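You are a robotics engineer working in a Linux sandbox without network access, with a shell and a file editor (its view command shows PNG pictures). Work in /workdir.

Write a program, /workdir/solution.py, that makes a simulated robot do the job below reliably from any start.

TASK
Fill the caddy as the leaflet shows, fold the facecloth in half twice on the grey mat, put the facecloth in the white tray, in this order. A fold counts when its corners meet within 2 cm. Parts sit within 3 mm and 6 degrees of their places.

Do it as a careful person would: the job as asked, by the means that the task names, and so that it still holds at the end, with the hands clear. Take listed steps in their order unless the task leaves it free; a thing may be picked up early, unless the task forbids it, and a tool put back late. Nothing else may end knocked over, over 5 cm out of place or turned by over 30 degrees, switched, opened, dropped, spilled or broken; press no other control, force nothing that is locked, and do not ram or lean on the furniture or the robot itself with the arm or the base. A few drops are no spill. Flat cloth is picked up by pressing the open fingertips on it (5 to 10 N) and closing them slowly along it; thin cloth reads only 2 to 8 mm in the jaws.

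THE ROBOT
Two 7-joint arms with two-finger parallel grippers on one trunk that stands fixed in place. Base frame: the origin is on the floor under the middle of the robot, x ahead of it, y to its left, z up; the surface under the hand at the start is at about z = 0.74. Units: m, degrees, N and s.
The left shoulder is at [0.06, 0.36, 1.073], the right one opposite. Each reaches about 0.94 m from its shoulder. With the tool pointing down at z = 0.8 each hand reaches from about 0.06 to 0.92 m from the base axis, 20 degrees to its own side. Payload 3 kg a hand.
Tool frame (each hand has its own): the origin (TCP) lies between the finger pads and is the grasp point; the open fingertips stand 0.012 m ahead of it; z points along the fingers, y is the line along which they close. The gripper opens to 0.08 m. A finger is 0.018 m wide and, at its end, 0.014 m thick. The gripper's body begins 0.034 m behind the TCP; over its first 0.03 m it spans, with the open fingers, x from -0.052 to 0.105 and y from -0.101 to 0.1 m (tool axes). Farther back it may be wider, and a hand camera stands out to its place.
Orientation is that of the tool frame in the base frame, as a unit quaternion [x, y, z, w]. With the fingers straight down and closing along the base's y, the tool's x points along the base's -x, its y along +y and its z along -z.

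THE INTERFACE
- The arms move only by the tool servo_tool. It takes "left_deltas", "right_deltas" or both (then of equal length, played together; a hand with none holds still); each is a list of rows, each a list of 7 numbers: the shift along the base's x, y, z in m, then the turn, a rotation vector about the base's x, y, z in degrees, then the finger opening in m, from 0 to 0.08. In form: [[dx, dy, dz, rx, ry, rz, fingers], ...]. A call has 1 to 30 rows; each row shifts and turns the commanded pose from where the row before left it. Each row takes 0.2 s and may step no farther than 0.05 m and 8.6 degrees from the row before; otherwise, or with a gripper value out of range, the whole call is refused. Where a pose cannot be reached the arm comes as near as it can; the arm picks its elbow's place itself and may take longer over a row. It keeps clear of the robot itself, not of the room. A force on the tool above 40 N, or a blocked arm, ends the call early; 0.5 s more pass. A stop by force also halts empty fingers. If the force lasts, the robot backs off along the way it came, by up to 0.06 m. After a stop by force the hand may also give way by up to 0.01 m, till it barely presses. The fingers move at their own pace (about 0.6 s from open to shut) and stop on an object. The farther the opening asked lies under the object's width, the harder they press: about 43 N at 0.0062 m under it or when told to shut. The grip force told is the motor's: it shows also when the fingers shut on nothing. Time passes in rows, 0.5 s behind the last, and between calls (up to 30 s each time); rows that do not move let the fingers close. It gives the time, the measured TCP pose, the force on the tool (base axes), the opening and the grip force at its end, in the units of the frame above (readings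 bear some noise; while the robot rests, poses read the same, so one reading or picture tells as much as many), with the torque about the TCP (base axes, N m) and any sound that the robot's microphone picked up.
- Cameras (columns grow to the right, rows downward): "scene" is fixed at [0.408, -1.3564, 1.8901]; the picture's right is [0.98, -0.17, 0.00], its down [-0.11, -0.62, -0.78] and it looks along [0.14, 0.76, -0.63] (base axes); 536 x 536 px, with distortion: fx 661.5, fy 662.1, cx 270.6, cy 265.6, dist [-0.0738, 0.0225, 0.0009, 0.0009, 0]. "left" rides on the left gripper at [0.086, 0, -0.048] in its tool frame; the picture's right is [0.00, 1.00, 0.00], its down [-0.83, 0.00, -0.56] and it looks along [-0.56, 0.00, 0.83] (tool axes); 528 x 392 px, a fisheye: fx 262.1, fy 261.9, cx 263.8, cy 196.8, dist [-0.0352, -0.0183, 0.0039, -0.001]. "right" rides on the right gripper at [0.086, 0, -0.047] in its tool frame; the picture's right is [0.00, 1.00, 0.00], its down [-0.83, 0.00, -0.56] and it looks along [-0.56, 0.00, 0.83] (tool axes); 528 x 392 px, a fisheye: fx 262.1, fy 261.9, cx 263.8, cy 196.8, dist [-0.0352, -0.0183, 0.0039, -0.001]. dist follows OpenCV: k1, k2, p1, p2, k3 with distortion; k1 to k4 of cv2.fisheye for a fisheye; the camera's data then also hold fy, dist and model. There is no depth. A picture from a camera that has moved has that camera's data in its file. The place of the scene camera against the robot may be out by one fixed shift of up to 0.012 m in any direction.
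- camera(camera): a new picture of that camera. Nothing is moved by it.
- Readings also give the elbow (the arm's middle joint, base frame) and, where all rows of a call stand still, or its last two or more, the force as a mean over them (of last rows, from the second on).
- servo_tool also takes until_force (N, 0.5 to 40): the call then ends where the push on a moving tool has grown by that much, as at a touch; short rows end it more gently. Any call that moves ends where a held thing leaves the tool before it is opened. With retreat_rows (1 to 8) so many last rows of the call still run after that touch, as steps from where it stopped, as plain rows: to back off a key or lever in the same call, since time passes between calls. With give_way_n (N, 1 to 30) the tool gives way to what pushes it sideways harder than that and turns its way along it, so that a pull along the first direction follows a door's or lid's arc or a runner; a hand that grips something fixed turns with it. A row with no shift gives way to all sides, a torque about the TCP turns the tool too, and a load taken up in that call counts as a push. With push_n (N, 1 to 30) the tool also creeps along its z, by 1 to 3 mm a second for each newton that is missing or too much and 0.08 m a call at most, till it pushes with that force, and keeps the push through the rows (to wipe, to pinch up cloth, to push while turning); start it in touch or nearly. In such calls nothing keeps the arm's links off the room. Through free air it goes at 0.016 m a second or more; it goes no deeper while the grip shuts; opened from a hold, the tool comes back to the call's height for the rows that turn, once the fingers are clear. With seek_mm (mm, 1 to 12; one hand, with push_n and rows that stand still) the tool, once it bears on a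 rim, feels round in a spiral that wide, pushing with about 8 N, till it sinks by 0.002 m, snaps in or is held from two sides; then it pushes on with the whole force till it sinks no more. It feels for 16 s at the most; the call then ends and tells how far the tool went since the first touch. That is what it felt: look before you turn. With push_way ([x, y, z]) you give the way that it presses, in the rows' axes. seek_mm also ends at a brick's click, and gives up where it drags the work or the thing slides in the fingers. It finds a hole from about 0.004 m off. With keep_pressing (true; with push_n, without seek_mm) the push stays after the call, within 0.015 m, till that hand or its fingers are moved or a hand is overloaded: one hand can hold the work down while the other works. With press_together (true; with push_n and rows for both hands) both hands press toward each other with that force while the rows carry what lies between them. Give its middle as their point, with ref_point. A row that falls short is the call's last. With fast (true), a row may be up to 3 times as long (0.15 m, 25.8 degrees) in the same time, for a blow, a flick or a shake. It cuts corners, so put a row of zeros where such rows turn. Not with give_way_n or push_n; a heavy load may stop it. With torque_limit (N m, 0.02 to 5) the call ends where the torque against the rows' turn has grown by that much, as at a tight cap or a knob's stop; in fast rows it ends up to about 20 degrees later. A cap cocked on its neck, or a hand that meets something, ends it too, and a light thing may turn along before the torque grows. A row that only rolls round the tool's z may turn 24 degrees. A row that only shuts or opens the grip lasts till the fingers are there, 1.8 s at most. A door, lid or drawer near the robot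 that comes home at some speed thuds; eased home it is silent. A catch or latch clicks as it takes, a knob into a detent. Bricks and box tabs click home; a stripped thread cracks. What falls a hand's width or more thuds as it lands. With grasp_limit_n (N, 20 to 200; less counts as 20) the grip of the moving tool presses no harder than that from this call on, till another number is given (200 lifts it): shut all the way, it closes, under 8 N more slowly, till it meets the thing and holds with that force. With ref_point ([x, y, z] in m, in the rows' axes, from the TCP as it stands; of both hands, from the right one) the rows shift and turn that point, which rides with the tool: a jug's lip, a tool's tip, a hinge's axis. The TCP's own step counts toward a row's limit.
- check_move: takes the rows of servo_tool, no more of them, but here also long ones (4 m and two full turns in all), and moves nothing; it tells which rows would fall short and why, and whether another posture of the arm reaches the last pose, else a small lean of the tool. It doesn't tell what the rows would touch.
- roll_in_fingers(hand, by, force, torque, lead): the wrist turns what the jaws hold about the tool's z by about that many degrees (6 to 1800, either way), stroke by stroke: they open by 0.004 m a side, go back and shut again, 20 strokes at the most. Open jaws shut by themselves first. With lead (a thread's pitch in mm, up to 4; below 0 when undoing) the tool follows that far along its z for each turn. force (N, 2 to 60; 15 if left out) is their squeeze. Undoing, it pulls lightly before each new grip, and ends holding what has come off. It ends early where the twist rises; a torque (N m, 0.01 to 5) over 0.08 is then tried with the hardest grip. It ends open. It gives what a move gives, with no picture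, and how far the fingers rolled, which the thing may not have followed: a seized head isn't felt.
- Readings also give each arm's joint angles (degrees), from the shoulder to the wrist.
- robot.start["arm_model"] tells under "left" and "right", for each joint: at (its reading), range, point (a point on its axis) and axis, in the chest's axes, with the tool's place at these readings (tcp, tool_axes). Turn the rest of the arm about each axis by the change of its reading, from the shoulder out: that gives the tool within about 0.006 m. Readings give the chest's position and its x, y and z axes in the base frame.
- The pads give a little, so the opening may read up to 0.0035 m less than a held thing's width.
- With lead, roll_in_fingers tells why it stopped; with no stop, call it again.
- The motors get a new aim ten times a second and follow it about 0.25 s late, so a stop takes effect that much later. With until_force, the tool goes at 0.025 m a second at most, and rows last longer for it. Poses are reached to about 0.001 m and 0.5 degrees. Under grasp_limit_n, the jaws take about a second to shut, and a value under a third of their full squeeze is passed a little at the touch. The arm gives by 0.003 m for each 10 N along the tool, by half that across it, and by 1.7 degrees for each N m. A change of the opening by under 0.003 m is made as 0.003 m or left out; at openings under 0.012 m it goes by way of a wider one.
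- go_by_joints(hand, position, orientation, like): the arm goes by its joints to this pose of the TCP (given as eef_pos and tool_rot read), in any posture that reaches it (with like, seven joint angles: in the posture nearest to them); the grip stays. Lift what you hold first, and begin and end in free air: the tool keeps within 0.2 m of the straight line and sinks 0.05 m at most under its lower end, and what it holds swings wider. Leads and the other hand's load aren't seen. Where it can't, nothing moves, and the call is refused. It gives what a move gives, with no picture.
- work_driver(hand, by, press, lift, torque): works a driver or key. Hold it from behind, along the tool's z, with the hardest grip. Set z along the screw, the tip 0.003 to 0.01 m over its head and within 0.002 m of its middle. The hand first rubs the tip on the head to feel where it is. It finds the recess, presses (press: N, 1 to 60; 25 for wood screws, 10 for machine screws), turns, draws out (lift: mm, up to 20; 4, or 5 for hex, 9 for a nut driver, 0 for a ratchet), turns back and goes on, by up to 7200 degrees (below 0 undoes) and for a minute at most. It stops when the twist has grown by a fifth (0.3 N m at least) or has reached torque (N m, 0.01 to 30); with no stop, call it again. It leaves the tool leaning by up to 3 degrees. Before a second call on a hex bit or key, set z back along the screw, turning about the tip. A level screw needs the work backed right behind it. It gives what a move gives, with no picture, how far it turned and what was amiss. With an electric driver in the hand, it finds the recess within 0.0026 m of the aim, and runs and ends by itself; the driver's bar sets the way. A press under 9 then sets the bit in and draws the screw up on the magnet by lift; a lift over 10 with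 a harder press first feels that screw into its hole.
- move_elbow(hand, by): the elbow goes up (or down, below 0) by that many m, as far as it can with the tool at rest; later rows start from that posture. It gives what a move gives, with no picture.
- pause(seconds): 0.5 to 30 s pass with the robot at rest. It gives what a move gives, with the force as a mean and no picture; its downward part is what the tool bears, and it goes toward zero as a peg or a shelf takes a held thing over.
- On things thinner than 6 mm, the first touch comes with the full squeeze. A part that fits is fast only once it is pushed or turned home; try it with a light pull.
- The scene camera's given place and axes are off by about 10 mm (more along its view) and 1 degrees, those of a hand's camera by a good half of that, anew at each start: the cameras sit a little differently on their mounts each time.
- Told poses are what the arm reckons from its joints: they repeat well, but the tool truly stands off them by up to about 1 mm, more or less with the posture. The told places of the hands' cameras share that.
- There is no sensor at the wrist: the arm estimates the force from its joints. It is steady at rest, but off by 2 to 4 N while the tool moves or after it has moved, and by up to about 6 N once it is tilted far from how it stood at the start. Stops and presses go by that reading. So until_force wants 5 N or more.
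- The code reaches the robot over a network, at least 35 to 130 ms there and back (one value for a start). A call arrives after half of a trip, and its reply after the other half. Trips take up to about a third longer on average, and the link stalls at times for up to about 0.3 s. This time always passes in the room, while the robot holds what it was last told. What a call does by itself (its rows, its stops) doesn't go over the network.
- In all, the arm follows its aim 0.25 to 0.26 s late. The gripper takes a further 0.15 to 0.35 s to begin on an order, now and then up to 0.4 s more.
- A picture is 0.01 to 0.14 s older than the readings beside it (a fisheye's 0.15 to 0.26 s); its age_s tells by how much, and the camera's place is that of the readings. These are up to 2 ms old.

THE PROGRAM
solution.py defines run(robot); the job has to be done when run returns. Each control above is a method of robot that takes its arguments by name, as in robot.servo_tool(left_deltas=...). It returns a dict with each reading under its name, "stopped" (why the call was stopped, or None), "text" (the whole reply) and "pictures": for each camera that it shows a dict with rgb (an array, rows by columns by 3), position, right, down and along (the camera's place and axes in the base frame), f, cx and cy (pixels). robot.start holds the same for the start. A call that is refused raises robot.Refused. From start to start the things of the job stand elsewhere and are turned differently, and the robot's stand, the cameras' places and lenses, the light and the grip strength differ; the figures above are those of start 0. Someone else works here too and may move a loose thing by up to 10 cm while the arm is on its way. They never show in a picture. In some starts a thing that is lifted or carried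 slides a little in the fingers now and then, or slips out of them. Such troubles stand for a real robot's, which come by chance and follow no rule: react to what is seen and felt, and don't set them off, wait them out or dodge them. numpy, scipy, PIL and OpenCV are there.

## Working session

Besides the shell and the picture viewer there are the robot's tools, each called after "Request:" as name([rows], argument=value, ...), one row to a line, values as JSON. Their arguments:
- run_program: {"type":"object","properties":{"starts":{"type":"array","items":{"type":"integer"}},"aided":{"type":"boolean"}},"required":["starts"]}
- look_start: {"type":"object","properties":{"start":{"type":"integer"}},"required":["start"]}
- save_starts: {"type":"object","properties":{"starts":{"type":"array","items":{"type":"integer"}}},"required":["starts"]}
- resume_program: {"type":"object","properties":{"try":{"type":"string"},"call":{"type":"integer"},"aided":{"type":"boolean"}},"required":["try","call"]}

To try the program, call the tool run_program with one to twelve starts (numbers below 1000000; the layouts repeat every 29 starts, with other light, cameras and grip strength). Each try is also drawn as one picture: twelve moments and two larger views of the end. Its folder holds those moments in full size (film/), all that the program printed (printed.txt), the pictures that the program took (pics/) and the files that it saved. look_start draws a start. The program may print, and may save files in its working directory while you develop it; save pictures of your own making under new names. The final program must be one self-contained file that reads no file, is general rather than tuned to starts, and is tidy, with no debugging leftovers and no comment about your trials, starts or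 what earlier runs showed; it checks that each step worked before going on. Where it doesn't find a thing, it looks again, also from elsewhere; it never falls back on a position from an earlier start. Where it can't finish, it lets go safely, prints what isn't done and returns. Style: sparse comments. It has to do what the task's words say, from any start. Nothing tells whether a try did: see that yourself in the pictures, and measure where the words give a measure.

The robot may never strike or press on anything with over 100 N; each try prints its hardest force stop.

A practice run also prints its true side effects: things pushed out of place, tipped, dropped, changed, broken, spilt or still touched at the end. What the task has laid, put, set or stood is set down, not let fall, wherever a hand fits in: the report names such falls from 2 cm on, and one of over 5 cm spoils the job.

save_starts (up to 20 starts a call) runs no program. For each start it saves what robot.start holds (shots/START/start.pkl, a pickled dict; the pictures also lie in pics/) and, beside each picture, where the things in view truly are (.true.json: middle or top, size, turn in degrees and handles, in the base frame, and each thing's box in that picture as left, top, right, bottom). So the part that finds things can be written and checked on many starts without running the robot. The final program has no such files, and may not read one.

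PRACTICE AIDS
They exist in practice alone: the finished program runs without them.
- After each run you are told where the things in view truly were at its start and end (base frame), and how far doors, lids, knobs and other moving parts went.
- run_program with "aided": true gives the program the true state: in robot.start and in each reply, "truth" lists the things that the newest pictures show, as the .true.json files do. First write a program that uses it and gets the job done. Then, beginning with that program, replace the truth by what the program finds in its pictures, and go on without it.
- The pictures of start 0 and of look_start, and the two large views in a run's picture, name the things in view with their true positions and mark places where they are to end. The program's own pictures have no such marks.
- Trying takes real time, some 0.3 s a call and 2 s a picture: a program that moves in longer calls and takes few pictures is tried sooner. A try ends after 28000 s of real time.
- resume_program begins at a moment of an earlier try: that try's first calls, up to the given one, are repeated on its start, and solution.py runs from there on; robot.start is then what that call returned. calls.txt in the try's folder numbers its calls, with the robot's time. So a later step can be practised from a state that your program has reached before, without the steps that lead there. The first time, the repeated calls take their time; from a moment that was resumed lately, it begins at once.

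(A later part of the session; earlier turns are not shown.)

```bash
cd /workdir; ls; wc -l src/*.py; cat mk.sh; cat src/10_shapes.py src/20_vision.py
```

```text
__pycache__
ba.py
ba2.py
cam.py
col.py
corr0L.npy
crop.py
dev.py
mk.sh
mont.py
pics
runs
shots
show.py
showm.py
sideview.py
sm.py
solution.py
src
start0
sv.py
sv2.py
sv3.py
t.py
t1.py
t2.py
t3.py
t4.py
t5.py
t6.py
t7.py
t8.py
t9.py
tab.py
tail.py
tr.py
trace.py
tv.py
tv2.py
v
x1.py
x2.py
x3.py
x4.py
x5.py
x6.py
x7.py
x8.py
x9.py
xb2.py
xbase.py
xcloth.py
xkey.py
xo.py
  138 src/10_shapes.py
  225 src/20_vision.py
  114 src/25_search.py
  103 src/30_arms.py
   93 src/40_plan.py
  144 src/45_bench.py
  255 src/50_caddy.py
    9 src/90_run.py
 1081 total
#!/bin/sh
cd /workdir; cat src/*.py "$@" tail.py > solution.py; python3 -m py_compile solution.py
"""Fill the manicure caddy, fold the facecloth twice on the mat and lay it in the tray."""
from typing import NamedTuple

import cv2
import numpy as np
from scipy.optimize import least_squares
from scipy.spatial.transform import Rotation as Rot

TABLE = 0.74
HANDS = ('left', 'right')
SIDE = {'left': 1, 'right': -1}
UP = np.array([0.0, 0.0, 1.0])

# Mean and spread of log(R/G), log(B/G) and log brightness, relative to the table top.
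COLOURS = {
    'pink': ((0.0, 0.0, -0.15), (0.04, 0.04, 0.45)),
    'white': ((-0.13, -0.03, 0.0), (0.04, 0.045, 0.45)),
    'grey': ((-0.19, 0.045, -0.6), (0.045, 0.04, 0.35)),
    'cloth': ((0.02, 0.33, -0.7), (0.05, 0.08, 0.45)),
    'violet': ((0.12, 0.56, -0.6), (0.07, 0.09, 0.6)),
    'blue': ((-0.48, 0.31, -0.55), (0.14, 0.08, 0.45)),
    'teal': ((-0.58, -0.05, -0.8), (0.16, 0.07, 0.6)),
    'wood': ((0.06, -0.39, -0.55), (0.05, 0.08, 0.5)),
    'yellow': ((0.04, -0.8, -0.6), (0.06, 0.2, 0.45)),
    'red': ((0.5, -0.39, -0.95), (0.08, 0.1, 0.45)),
    'amber': ((0.29, -0.28, -1.25), (0.08, 0.16, 0.35)),
    'black': ((-0.1, -0.03, -1.8), (0.12, 0.1, 0.4)),
}

# Pockets in the caddy's frame: u, v, size, depth (mm).
POCKETS = {
    'bottle': (-85, 32, 30.7, 12), 'jar': (-22, 30, 50.8, 12), 'block': (40, 32, (25.8, 25.8), 16),
    'tub': (88, 32, 36.7, 12), 'bowl': (-75, -34, 46.4, 9), 'dropper': (-10, -36, 25.7, 12),
    'brush': (62, -34, (70.9, 25), 6),
}

# Convex pieces from the foot up: surface, z0, z1, size and, if it tapers, size at z1 (mm; a pair is a box).
SHAPES = {
    'bottle': [('blue', 1.1, 18.5, 29.9), ('white', 18.5, 45.3, 29.9), ('blue', 45.3, 55.4, 29.9),
               ('blue', 55.4, 62.6, 29.9, 19.2), ('white', 62.6, 83.6, 19.2), ('white', 83.6, 85.5, 19.2, 16)],
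    'jar': [('glass', 0.2, 49.7, 49.7), ('cotton', 3, 31.7, 41.1), ('light', 31.7, 31.7, 41.1)],
    'block': [('violet', 0.8, 84.1, (25, 25)), ('top', 84.1, 84.1, (25, 25))],
    'tub': [('yellow', 0.7, 15.4, 36), ('white', 15.4, 37.4, 36.6), ('yellow', 37.4, 39.8, 36),
            ('white', 39.8, 50.6, 37.2), ('top', 50.6, 50.6, 37.2)],
    'bowl': [('glaze', 2.9, 14.3, 44.8), ('glaze', 14.3, 33.5, 44.8, 56), ('teal', 33.5, 33.5, 56),
             ('top', 35.5, 35.5, 52.3)],
    'dropper': [('amber', 2.3, 15.1, 25.3), ('label', 15.1, 35.1, 25.3), ('amber', 35.1, 43.8, 25.5, 15.5),
                ('black', 43.8, 53.6, 15.5), ('black', 53.6, 68.3, 9.4)],
    'brush': [('red', 0.5, 12.3, (69.7, 23.4)), ('tufts', 12.3, 24, (64, 19))],
    'lid': [('wood', 0, 6.9, 43), ('wood', 6.9, 12.7, 51.8), ('top', 12.7, 12.7, 51.8), ('wood', 12.7, 25.7, 13.9),
            ('top', 25.7, 25.7, 13.9)],
    'caddy': [('wood', 1.8, 23.1, (235.2, 134.7))]
    + [('dark', 23.1, 23.1, size, size, (u, v)) for u, v, size, _ in POCKETS.values()],
    'mat': [('grey', 0, 0, (339.4, 359.1, 15))],
    'tray': [('white', 0, 30, (184, 184, 15), (199, 199, 15))],
}


def unit(v):
    return np.asarray(v, float) / np.linalg.norm(v)


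def at(p, z):
    return np.array([p[0], p[1], z])


def spin(degrees):
    return Rot.from_euler('z', degrees, degrees=True)


def heading(degrees):
    return np.array([np.cos(np.radians(degrees)), np.sin(np.radians(degrees))])


def bearing(v):
    return np.degrees(np.arctan2(v[1], v[0]))


def wrap(angle, period=360):
    return (angle + period / 2) % period - period / 2


def section(size):
    """Outline of a circle, a box or a box with rounded corners, in mm."""
    if np.isscalar(size):
        return heading(np.arange(0, 360, 7.5)).T * size / 2
    radius = size[2] if len(size) > 2 else 0
    half = np.array(size[:2]) / 2 - radius
    arcs = [half * sign + radius * heading(90 * k + np.linspace(0, 90, 5 if radius else 1)).T
            for k, sign in enumerate([(1, 1), (-1, 1), (-1, -1), (1, -1)])]
    return np.vstack(arcs)


class Piece:
    def __init__(self, surface, z0, z1, size0, size1=None, middle=(0, 0)):
        self.surface = surface
        self.rings = np.array([np.c_[section(s) + middle, np.full(len(section(s)), z)]
                               for s, z in ((size0, z0), (size1 or size0, z1))]) / 1000


class Thing:
    """A rigid thing: its pieces, the middle of its foot and its attitude."""

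    def __init__(self, name, p=(0, 0, TABLE), q=None):
        self.name = name
        self.pieces = [Piece(*row) for row in SHAPES[name]]
        self.p = np.array(p, float)
        self.q = Rot.identity() if q is None else q
        corners = np.vstack([piece.rings.reshape(-1, 3) for piece in self.pieces])
        self.height = corners[:, 2].max()
        self.radius = np.hypot(corners[:, 0], corners[:, 1]).max()
        size = SHAPES[name][0][3]
        self.period = 0 if np.isscalar(size) else 90 if size[0] == size[1] else 180
        self.support = 0.0

    def world(self, points):
        return points @ self.q.as_matrix().T + self.p

    def copy(self):
        return Thing(self.name, self.p, self.q)

    def place(self, middle, q):
        self.p, self.q = middle - q.apply(UP) * self.height / 2, q

    def take_pose(self, other):
        self.p, self.q, self.support = other.p, other.q, other.support

    @property
    def middle(self):
        return self.p + self.q.apply(UP) * self.height / 2

    @property
    def yaw(self):
        return bearing(self.q.apply([1, 0, 0]))

    @property
    def tilt(self):
        return np.degrees(np.arccos(np.clip(self.q.apply(UP)[2], -1, 1)))


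# How far a fit may move a thing: shifts (m) and turns (degrees) about the base axes.
ON_TABLE = (0.02, 0.02, 0, 0, 0, 15)
FREE = (0.01, 0.01, 0.01, 15, 15, 15)


def log_colour(rgb):
    logs = np.log(rgb + 4)
    return np.stack([logs[..., 0] - logs[..., 1], logs[..., 2] - logs[..., 1], logs.mean(-1)], -1)


def sample(image, uv, how=cv2.INTER_LINEAR):
    flat = uv.reshape(-1, 2).astype(np.float32)
    count = len(flat)
    maps = np.resize(flat, (-(-max(count, 1) // 1024), 1024, 2))
    out = cv2.remap(image, maps, None, how)
    return out.reshape(-1, *image.shape[2:])[:count].reshape(uv.shape[:-1] + image.shape[2:])


def box_corners(x, y, z):
    return np.array([[a, b, c] for a in x for b in y for c in z], float)


def finger_corners(opening, side):
    half = opening / 2
    tip = box_corners((-0.012, 0.012), (half - 0.001, half + 0.016), (-0.01, 0.013))
    root = box_corners((-0.013, 0.013), (half + 0.004, half + 0.028), (-0.034, -0.008))
    return np.vstack([tip, root]) * [1, side, 1]


class Eye:
    """A hand camera: the error of its mount and the colour in which it sees the table."""

    def __init__(self):
        self.error = np.zeros(6)
        self.table = None

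    def set(self, error, views):
        self.error = np.array(error, float)
        for view in views:
            view.aim()


class View:
    """One fisheye picture."""

    def __init__(self, picture, eye, tool, opening):
        self.picture, self.eye, self.tool, self.opening = picture, eye, tool, opening
        self.rgb = picture['rgb'].astype(np.float32)
        left, _, right = np.linalg.svd(np.array([picture[k] for k in ('right', 'down', 'along')]).T)
        self.told_axes = left @ right
        self.aim()
        if eye.table is None:
            eye.table = self.table_colour()
        colour = log_colour(cv2.GaussianBlur(self.rgb, (0, 0), 0.7)) - eye.table
        odds = {name: np.exp(-0.5 * (((colour - mean) / spread) ** 2).sum(-1).clip(0, 60)).astype(np.float32)
                for name, (mean, spread) in COLOURS.items()}
        total = sum(odds.values()) + 1e-6
        self.share = {name: value / total for name, value in odds.items()}
        self.share.update(dict.fromkeys(('light', 'tufts', 'dark'), self.share['white']))
        self.share['grey'] += self.share['white']

    def aim(self):
        self.axes = self.told_axes @ Rot.from_rotvec(self.eye.error[3:]).as_matrix()
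        self.p = np.array(self.picture['position']) + self.told_axes @ self.eye.error[:3]
        self.known_clear = None

    def project(self, points):
        q = (points - self.p) @ self.axes
        k = self.picture['dist']
        r = np.hypot(q[..., 0], q[..., 1]) + 1e-12
        t = np.minimum(np.arctan2(r, q[..., 2]), 1.6)
        t2 = t * t
        scale = t * (1 + t2 * (k[0] + t2 * (k[1] + t2 * (k[2] + t2 * k[3])))) / r
        return np.stack([self.picture['f'] * scale * q[..., 0] + self.picture['cx'],
                         self.picture['fy'] * scale * q[..., 1] + self.picture['cy']], -1)

    def table_colour(self):
        x, y = np.meshgrid(np.arange(0.56, 0.88, 0.004), np.arange(-0.3, 0.3, 0.004) + self.p[1])
        rgb = sample(cv2.GaussianBlur(self.rgb, (0, 0), 1.5), self.project(np.stack([x, y, 0 * x + TABLE], -1)))
        colour = log_colour(rgb.reshape(-1, 3))
        reddish = (colour[:, 0] > 0.07) & (abs(colour[:, 1]) < 0.16) & (colour[:, 2] > 4.3)
        return np.median(colour[reddish] if reddish.any() else colour, 0)

    def fill(self, canvas, points, value):
        hull = cv2.convexHull(self.project(points).astype(np.float32))
        cv2.fillConvexPoly(canvas, np.round(hull * 16).astype(np.int32), value, shift=4)

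    @property
    def clear(self):
        if self.known_clear is None:
            self.known_clear = self.clear_part()
        return self.known_clear

    def clear_part(self):
        """Pixels within the lens that the gripper doesn't hide."""
        rows, columns = np.indices(self.rgb.shape[:2])
        inside = np.hypot(columns - self.picture['cx'], rows - self.picture['cy']) < 0.95 * self.picture['f']
        clear = (inside & (rows > 2) & (rows < 0.88 * len(rows))).astype(np.uint8)
        for side in (1, -1):
            self.fill(clear, self.tool[0] + self.tool[1].apply(finger_corners(self.opening, side)), 0)
        return clear

    def paint(self, things):
        """Number of the piece seen at each pixel, and the list of pieces with their things."""
        canvas = np.zeros(self.clear.shape, np.uint8)
        pieces = [(None, None)]
        for thing in sorted(things, key=lambda t: (t.radius < 0.1, -np.linalg.norm((t.p - self.p)[:2]))):
            for piece in thing.pieces:
                self.fill(canvas, thing.world(dense(piece.rings)), len(pieces))
                pieces.append((thing, piece))
        return canvas, pieces

    def shows(self, thing, others):
        """Whether most of a thing would be in sight."""
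        canvas, pieces = self.paint([thing, *others])
        seen = np.array([owner is thing for owner, _ in pieces])[canvas] & (self.clear > 0)
        return seen.sum() > max(0.8 * (self.paint([thing])[0] > 0).sum(), 300)

    def contour(self, thing, piece):
        """Points along the outline of a piece: in its own frame, in the picture, and their outward normals."""
        points = dense(piece.rings)
        uv = self.project(thing.world(points))
        corners = points[cv2.convexHull(uv.astype(np.float32), returnPoints=False)[:, 0]]
        corners = np.vstack([corners, corners[:1]])
        outline = self.project(thing.world(corners))
        along = np.r_[0, np.cumsum(np.linalg.norm(np.diff(outline, axis=0), axis=1))]
        steps = np.arange(1, along[-1] - 1, max(3, along[-1] / 150))
        before, local, after = (np.stack([np.interp(steps + d, along, c) for c in corners.T], -1) for d in (-1, 0, 1))
        tangent = self.project(thing.world(after)) - self.project(thing.world(before))
        length = np.linalg.norm(tangent, axis=1)
        normal = tangent[:, ::-1] * [1, -1] / (length[:, None] + 1e-9)
        smooth = length > 1.9
        return local[smooth], self.project(thing.world(local))[smooth], normal[smooth]

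    def edges(self, thing, scene, reach):
        """Edges found near the outline of a thing: its points, where they are seen, normals, number sought."""
        canvas, pieces = scene
        surfaces = np.array([piece.surface if piece else '' for _, piece in pieces])
        found, sought = [], 0
        for number, (owner, piece) in enumerate(pieces):
            if owner is not thing or piece.surface in ('tufts', 'cotton') or (
                    reach > 3 and piece.surface not in self.share):
                continue
            local, uv, normal = self.contour(thing, piece)
            inner, outer = (sample(canvas, uv + d * normal, cv2.INTER_NEAREST) for d in (-1.5, 2))
            keep = (inner == number) & (outer != number)
            keep &= (surfaces[outer] != piece.surface) | ((reach <= 3) & (outer < number - 1))
            for d in (-3, 3):
                keep &= sample(self.clear, uv + d * normal, cv2.INTER_NEAREST) > 0
            if keep.any():
                local, uv, normal = local[keep], uv[keep], normal[keep]
                offset, good = self.step_along(uv, normal, piece.surface, reach)
                found.append(np.c_[local, uv + normal * offset[:, None], normal][good])
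                sought += len(uv)
        found = np.vstack(found) if found else np.zeros((0, 7))
        return found[:, :3], found[:, 3:5], found[:, 5:7], sought

    def step_along(self, uv, normal, surface, reach):
        """Distance along each normal to an edge, and whether it is a clear one. From afar, colours tell which."""
        s = np.arange(-reach - 4, reach + 4.1, 0.5)
        lines = uv[:, None] + normal[:, None] * s[:, None]
        across = normal[:, None, ::-1] * [1, -1]
        rgb = sum(sample(self.rgb, lines + d * across, cv2.INTER_CUBIC) for d in (-1, 0, 1)) / 3
        slope = np.linalg.norm(rgb[:, 5:-9] - rgb[:, 9:-5], axis=-1) / np.sqrt(rgb[:, 7:-7].mean(-1).clip(0) + 20)
        merit = slope[:, 1:-1] * (slope[:, 1:-1] >= slope[:, :-2]) * (slope[:, 1:-1] >= slope[:, 2:])
        if reach > 3 and surface == 'dark':
            level = np.log(rgb.mean(-1).clip(1))
            merit *= (level[:, 11:-5] - level[:, 5:-11] > 0.08) * sample(self.share['wood'], lines[:, 13:-3])
        elif reach > 3:
            level = sample(self.share[surface], lines)
            merit *= level[:, 3:-13] - level[:, 13:-3] > 0.4
        rows = np.arange(len(uv))
        best = (merit * (1 - 0.5 * (s[8:-8] / reach) ** 2)).argmax(1)
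        a, b, c = (slope[rows, best + d] for d in (0, 1, 2))
        return s[best + 8] + 0.25 * (a - c) / np.minimum(a - 2 * b + c, -1e-6), merit[rows, best] > 0.6


def dense(rings):
    """The corners of a piece, with more points along long edges, which the lens bends."""
    following = np.roll(rings, -1, axis=1)
    count = int(np.linalg.norm(following - rings, axis=2).max() / 0.015) + 1
    return np.vstack([(rings + (following - rings) * k / count).reshape(-1, 3) for k in range(count)])


def support(thing, views, others=()):
    """The share of a thing's visible outline that lies on edges."""
    hits = sought = 0
    for view in views:
        local, uv, normal, count = view.edges(thing, view.paint([thing, *others]), 2)
        hits += (abs(((view.project(thing.world(local)) - uv) * normal).sum(1)) < 1).sum()
        sought += count
    return hits / max(sought, 25)


def fit(thing, views, slack, reaches=(6, 3, 2), others=(), eye=None):
    """Move a thing (and an eye's mount) until its outline lies on the edges seen."""
    scale = np.r_[slack[:3], np.radians(slack[3:]), np.repeat([0.01, 0.015], 3) * (eye is not None)]
    free = np.flatnonzero(scale)
    middle, q, mount = thing.middle, thing.q, eye.error if eye else None

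    def apply(x):
        change = np.zeros(12)
        change[free] = x * scale[free]
        thing.place(middle + change[:3], Rot.from_rotvec(change[3:6]) * q)
        if eye:
            eye.set(mount + change[6:], views)

    def residuals(x):
        apply(x)
        return np.concatenate([((view.project(thing.world(local)) - uv) * normal).sum(1)
                               for view, (local, uv, normal, _) in zip(views, matches)] + [x])

    def slopes(x):
        here = residuals(x)
        return np.stack([(residuals(x + d) - here) / 1e-4 for d in np.eye(len(x)) * 1e-4], 1)

    x = np.zeros(len(free))
    for reach in reaches:
        matches = [view.edges(thing, view.paint([thing, *others]), reach) for view in views]
        x = least_squares(residuals, x, slopes, loss='cauchy', f_scale=reach / 4, xtol=1e-3, ftol=1e-4, max_nfev=15).x
        apply(x)
    thing.support = support(thing, views, others)
    return thing.support
```

```bash
cd /workdir; cat src/25_search.py src/30_arms.py src/40_plan.py
```

```text
def probes(thing):
    """Points on a thing's coloured faces and, with a negative weight, just beside it."""
    rows = []
    pieces = [piece for piece in thing.pieces if piece.surface in (*COLOURS, 'light', 'tufts')]
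    widths = [np.ptp(piece.rings[1, :, 0]) for piece in pieces]
    count = 16 if thing.radius > 0.1 else 8
    for k, piece in enumerate(pieces):
        low, high = (spaced(ring, count) for ring in piece.rings)
        outward = high * [1, 1, 0] / np.linalg.norm(high[:, :2], axis=1)[:, None]
        if high[0, 2] - low[0, 2] > 0.005:
            rows += [(piece.surface, p * [0.9, 0.9, 1], n, 1) for p, n in zip((low + high) / 2, outward)]
        if max(widths[k + 1:], default=0) < widths[k] / 2:
            inset = min(0.012, np.linalg.norm(high[:, :2], axis=1).min() / 4)
            rows += [(piece.surface, p - n * inset, UP, 1) for p, n in zip(high, outward)]
            if widths[k] > 0.55 * max(widths):
                rows += [(piece.surface, p + n * 0.012, UP, -0.6) for p, n in zip(high, outward)]
    return rows


def spaced(ring, count):
    ring = np.vstack([ring, ring[:1]])
    along = np.r_[0, np.cumsum(np.linalg.norm(np.diff(ring, axis=0), axis=1))]
    return np.stack([np.interp(np.arange(count) * along[-1] / count, along, c) for c in ring.T], -1)


def likeness(thing, views, places, q):
    """How well the colours seen agree with the thing being at each of the places, in one attitude or one each."""
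    sums = {}
    turn = q.as_matrix()
    for surface, point, normal, sign in probes(thing):
        points = places + turn @ point
        total = sums.setdefault(surface, np.full((2, len(places)), [[0.05], [0.5]]))
        for view in views:
            ray = view.p - points
            uv = view.project(points)
            weight = ((ray * (turn @ normal)).sum(1) / np.linalg.norm(ray, axis=1)).clip(0)
            weight *= sample(view.clear, uv, cv2.INTER_NEAREST)
            share = sample(view.share[surface], uv)
            if surface == 'grey':
                share += sample(view.share['cloth'], uv)
            total += [sign * weight * share, weight * (sign > 0)]
    return np.exp(np.mean([np.log((a / b).clip(0) + 0.1) for a, b in sums.values()], 0)) - 0.1


def grid(low, high, step, z=TABLE):
    x, y = np.meshgrid(np.arange(low[0], high[0], step), np.arange(low[1], high[1], step))
    return np.c_[x.ravel(), y.ravel(), np.full(x.size, z)]


def search(thing, views, places, step, yaws=None):
    """Stand the thing at the best of the places and yaws; gives its likeness there."""
    yaws = np.arange(0, thing.period or 1, 22.5) if yaws is None else np.array(yaws)
    for _ in range(2):
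        scores = np.array([likeness(thing, views, places, spin(yaw)) for yaw in yaws])
        k, i = np.unravel_index(scores.argmax(), scores.shape)
        thing.p, thing.q = places[i], spin(yaws[k])
        places = grid(thing.p - 1.5 * step, thing.p + 1.6 * step, step / 3, thing.p[2])
        yaws = yaws[k] + (np.arange(-20, 21, 5) if len(yaws) > 1 else np.zeros(1))
    return scores.max()


def standing(thing, views, places, step, others=(), yaws=None):
    """The best fit of a thing that stands upright at one of the places."""
    fits = [thing.copy()]
    for _ in range(4):
        guess = thing.copy()
        if not len(places) or search(guess, views, places, step, yaws) < 0.25:
            break
        for turn in (0, 22, 45, -22) if thing.name == 'block' else (0,):
            fits.append(Thing(thing.name, guess.p, spin(turn) * guess.q))
            fit(fits[-1], views, ON_TABLE, (8, 5, 3, 2), others)
        if max(result.support for result in fits) > 0.7:
            break
        places = places[np.linalg.norm(places - guess.p, axis=1) > 0.025]
    return max(fits, key=lambda result: result.support)


def fallen(thing, views, centre, reach, others=(), guesses=()):
    """The best fit of a thing in any attitude near a point."""
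    random, count = np.random.default_rng(0), 30000
    middles = at(centre, TABLE + 0.04) + random.uniform(-1, 1, (count, 3)) * [reach, reach, 0.032]
    turns = Rot.from_quat(random.normal(size=(count, 4)))
    for spread in (1, 0.6, 0.35, 0.2, 0.1, 0):
        places = middles - turns.apply(UP) * thing.height / 2
        scores = likeness(thing, views, places, turns) * (gap(middles, others) > 0)
        best = np.argsort(-scores)[:100]
        pick = np.repeat(best, 30)
        middles = middles[pick] + random.normal(size=(len(pick), 3)) * 0.012 * spread
        found = [Thing(thing.name, places[i], turns[i]) for i in best[::12] if scores[i] > 0.25]
        turns = Rot.from_rotvec(random.normal(size=(len(pick), 3)) * 0.45 * spread) * turns[pick]
    fits = [*found, *guesses]
    for guess in fits:
        for reaches in ((10, 6, 4), (5, 3, 3, 2)):
            fit(guess, views, FREE, reaches, others)
    return max([thing.copy(), *fits], key=lambda result: result.support)


def calibrate(eye, views, target, places, yaws, turns):
    """Find the target, and from its outline in several views the error of the camera's mount."""
    guesses = []
    for along in (0, -0.014, 0.014):
        eye.set([0, 0, along, 0, 0, 0], views)
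        guesses.append((search(target, views[:3], places, 0.014, yaws), eye.error, target.copy()))
    _, error, guess = max(guesses, key=lambda result: result[0])
    fits = []
    for turn in turns:
        eye.set(error, views)
        turned = Thing(target.name, guess.p, spin(turn) * guess.q)
        fits.append((fit(turned, views, ON_TABLE, (18, 12, 7, 4, 2, 2), eye=eye), eye.error, turned))
    _, error, best = max(fits, key=lambda result: result[0])
    target.take_pose(best)
    eye.set(error, views)


class Trouble(Exception):
    """A step that didn't work."""


def attitude(yaw=0.0, pitch=0.0):
    """Fingers down and closing along y, then leaning away from the camera's side and turned about the vertical."""
    return Rot.from_euler('ZY', [yaw, -pitch], degrees=True) * Rot.from_quat([0, 1, 0, 0])


def leaning(q, towards, degrees):
    """The attitude q with the wrist moved over towards a level direction."""
    return Rot.from_rotvec(np.radians(degrees) * np.array([-towards[1], towards[0], 0])) * q


def shoulder(hand):
    return np.array([0.06, 0.36 * SIDE[hand], 1.073])


def spare_reach(hand, p, q):
    fingers = q.apply(UP)
    wrist = p - 0.207 * fingers - shoulder(hand)
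    along = (wrist * fingers).sum(-1)
    across = np.sqrt(np.maximum((wrist ** 2).sum(-1) - along ** 2, 0))
    return 0.708 - np.hypot(along, across - 0.088)


def yaw_of(hand, q):
    """The turn of a hand about the vertical, within the range of its wrist."""
    middle = -40 * SIDE[hand]
    return wrap(bearing(q.apply([0, 1, 0])) - 90 - middle) + middle


class Arms:
    """Moves both hands through absolute poses and takes their pictures."""

    def __init__(self, robot):
        self.robot = robot
        self.state = robot.start
        self.aim = {hand: self.pose(hand) for hand in HANDS}
        self.asked = {hand: 0.08 for hand in HANDS}
        self.eyes = {hand: Eye() for hand in HANDS}

    def pose(self, hand):
        return np.array(self.state[hand + '_eef_pos']), Rot.from_quat(self.state[hand + '_tool_rot'])

    def opening(self, hand):
        return self.state[hand + '_opening']

    def look(self, hand):
        picture = self.robot.camera(camera=hand)['pictures'][hand]
        return View(picture, self.eyes[hand], self.pose(hand), self.opening(hand))

    def rows(self, paths, step, rest):
        rows = {hand: [] for hand in paths}
        for leg in zip(*paths.values()):
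            plans, count = {}, 1
            for hand, (p, q, opening) in zip(paths, leg):
                p0, q0 = self.aim[hand]
                p, q = p0 if p is None else np.array(p, float), q0 if q is None else q
                turn = yaw_of(hand, q) - yaw_of(hand, q0)
                lean = (spin(-turn) * q * q0.inv()).as_rotvec()
                angle = np.hypot(turn, np.degrees(np.linalg.norm(lean))) + 0.1 * abs(turn) * np.linalg.norm(lean)
                count = max(count, int(np.ceil(max(np.linalg.norm(p - p0) / step, angle / 7.5) - 1e-6)))
                plans[hand] = (p - p0, q0, turn, lean)
                self.aim[hand] = (p, q)
                if opening is not None:
                    self.asked[hand] = float(np.clip(opening, 0, 0.08))
            for hand, (shift, q0, turn, lean) in plans.items():
                way = [spin(turn * t) * Rot.from_rotvec(lean * t) * q0 for t in np.linspace(0, 1, count + 1)]
                rows[hand] += [[*(shift / count), *(b * a.inv()).as_rotvec(degrees=True), self.asked[hand]]
                               for a, b in zip(way, way[1:])]
        return {hand: rows[hand] + [[0] * 6 + [self.asked[hand]]] * rest for hand in paths}

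    def move(self, paths, step=0.04, rest=0, **options):
        """Follow waypoints (position, attitude, opening; None keeps it). Gives why it ended early, or None."""
        rows = self.rows(paths, step, rest)
        for i in range(0, len(rows[next(iter(paths))]), 30):
            self.state = self.robot.servo_tool(**{hand + '_deltas': rows[hand][i:i + 30] for hand in paths}, **options)
            if self.state['stopped']:
                break
        why = self.state['stopped']
        for hand in paths:
            p, q = self.pose(hand)
            off = np.linalg.norm(p - self.aim[hand][0])
            free = np.linalg.norm(self.state[hand + '_contact_force']) < 5
            if 'push_n' not in options and (off > 0.008 or (q * self.aim[hand][1].inv()).magnitude() > 0.07):
                why = why or 'the arm fell short'
            if why or 'push_n' in options or (free and off > 0.0015):
                self.aim[hand] = (p, q)
        return why

    def go(self, hand, p=None, q=None, opening=None, **options):
        return self.move({hand: [(p, q, opening)]}, **options)

    def travel(self, paths, **options):
        why = self.move(paths, **options)
        if why:
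            raise Trouble(why)

    def shift(self, hand, by, **options):
        return self.go(hand, self.aim[hand][0] + by, **options)


# Ways to hold each thing: height of the grip over its foot, width there, turn of the hand against the thing,
# and how far from its middle (m, degrees).
GRIPS = {
    'bottle': [(0.076, 0.018, 0, 0)], 'jar': [(0.042, 0.05, 0, 0)], 'block': [(0.072, 0.025, 0, 0)],
    'tub': [(0.044, 0.037, 0, 0)], 'lid': [(0.029, 0.013, 0, 0)], 'dropper': [(0.055, 0.015, 0, 0)],
    'bowl': [(0.036, 0.056, 0, 0)],
    'brush': [(0.026, 0.066, 90, -0.004), (0.026, 0.021, 0, 0.021), (0.026, 0.021, 0, -0.021)],
}


def hand_points(opening):
    """Points over the gripper, its camera, its fingers and the wrist, in the tool's frame."""
    half = opening / 2
    parts = [((-0.022, 0.022), (-0.102, 0.102), -0.034), ((-0.033, 0.033), (-0.04, 0.04), -0.055),
             ((-0.053, -0.02), (-0.016, 0.016), -0.038), ((0.072, 0.108), (-0.016, 0.016), -0.042),
             ((0.02, 0.072), (-0.016, 0.016), -0.05)]
    for side in (1, -1):
        parts += [((-0.011, 0.011), (side * half, side * (half + 0.015)), 0.012),
                  ((-0.011, 0.011), (side * half, side * (half + 0.027)), -0.01)]
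    faces = [box_corners(*(np.linspace(a, b, int(abs(b - a) / 0.012) + 2) for a, b in (x, y)), [z]) for x, y, z in parts]
    wrist = [np.c_[heading(np.arange(0, 360, 30)).T * radius, np.full(12, z)]
             for radius, z in ((0.055, -0.09), (0.06, -0.13), (0.09, -0.17), (0.09, -0.22))]
    return np.vstack(faces + wrist)


def gap(points, things):
    """Distance from each point to the nearest of the things, below zero inside one."""
    nearest = np.ones(points.shape[:-1])
    for thing in things:
        local = (points - thing.p) @ thing.q.as_matrix()
        for piece in thing.pieces:
            half = np.ptp(piece.rings[0, :, :2], axis=0) / 2
            if thing.period:
                outside = abs(local[..., :2] - piece.rings[0, :, :2].mean(0)) - half
                level = np.linalg.norm(outside.clip(0), axis=-1) + outside.max(-1).clip(None, 0)
            else:
                level = np.linalg.norm(local[..., :2], axis=-1) - half[0]
            above = local[..., 2] - piece.rings[1, 0, 2]
            distance = np.hypot(level.clip(0), above.clip(0)) + np.maximum(level, above).clip(None, 0)
            nearest = np.minimum(nearest, distance)
    return nearest


class Pose(NamedTuple):
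    merit: float
    p: np.ndarray
    q: Rot
    room: float


def best_pose(hand, thing, grip, pitch, play, things, back):
    """The best way round for the hand to hold a thing where it is, with so much play between the fingers."""
    height, width, turn, offset = grip
    yaws = turn + np.arange(0, 360, thing.period or 7.5)
    q = thing.q * Rot.from_euler('z', yaws[:, None], degrees=True) * attitude(0, pitch)
    p = thing.world(height * UP + offset * np.c_[heading(yaws).T, 0 * yaws])
    p[:, 2] = np.maximum(p[:, 2], TABLE + 0.0185)
    world = np.einsum('kij,nj->kni', q.as_matrix(), hand_points(min(width + play, 0.08))) + p[:, None]
    leaflet = (back + 0.7 * (world[..., 2] - TABLE) - world[..., 0]) * 0.8 + 0.01
    room = np.minimum(gap(world, things), np.minimum(leaflet, world[..., 2] - TABLE + 0.002)).min(1)
    camera, seen = p + q.apply([0.086, 0, -0.048]), thing.p + 0.02 * UP
    sight = gap(seen + (camera - seen)[:, None] * np.linspace(0.3, 0.9, 7)[:, None], things).min(1)
    closing = q.apply([0, 1, 0]).T
    yaws = wrap(bearing(closing) - 90 + 40 * SIDE[hand]) - 40 * SIDE[hand]
    wrist = SIDE[hand] * (yaws - bearing(thing.p - shoulder(hand)))
    spare = spare_reach(hand, p, q)
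    merit = np.minimum(room, 0.008) * 3 + np.minimum(room, 0.02) + 0.2 * sight.clip(-0.01, 0.01) - 4e-5 * abs(wrist)
    merit += 20 * np.minimum(spare - 0.002, 0) + np.minimum(spare - 0.01, 0) - (wrist > 110) - (wrist < -195)
    merit -= 0.5 * closing[2] ** 2 + (q.apply(UP)[:, 2] > -0.3)
    best = merit.argmax()
    return Pose(merit[best], p[best], q[best], room[best])


def plan_transfer(hand, thing, goals, things, back):
    """Choose the grip and the hand's poses for taking a thing and standing it at one of the goals."""
    pitches = (0, 5, -5, 10, -10, 15, -15, 20) if thing.tilt < 3 else range(-70, 71, 10)
    plans = []
    for grip in GRIPS[thing.name]:
        for pitch in pitches:
            take = best_pose(hand, thing, grip, pitch, 0.024, things, back)
            for goal in goals if take.merit > -0.5 or not plans else ():
                put = best_pose(hand, goal, grip, pitch, 0.012, things, back)
                plans.append((take.merit + put.merit - 4e-4 * abs(pitch) - 0.2 * abs(grip[3]), grip, take, put, goal))
    return max(plans, key=lambda plan: plan[0])[1:]


def seat_of(name, caddy):
    """The thing as it stands once it is in its place."""
    u, v, _, depth = POCKETS['jar' if name == 'lid' else name]
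    rise = 0.043 if name == 'lid' else 0
    return Thing(name, caddy.world(np.array([u, v, 24 - depth]) / 1000) + rise * UP, caddy.q)
```

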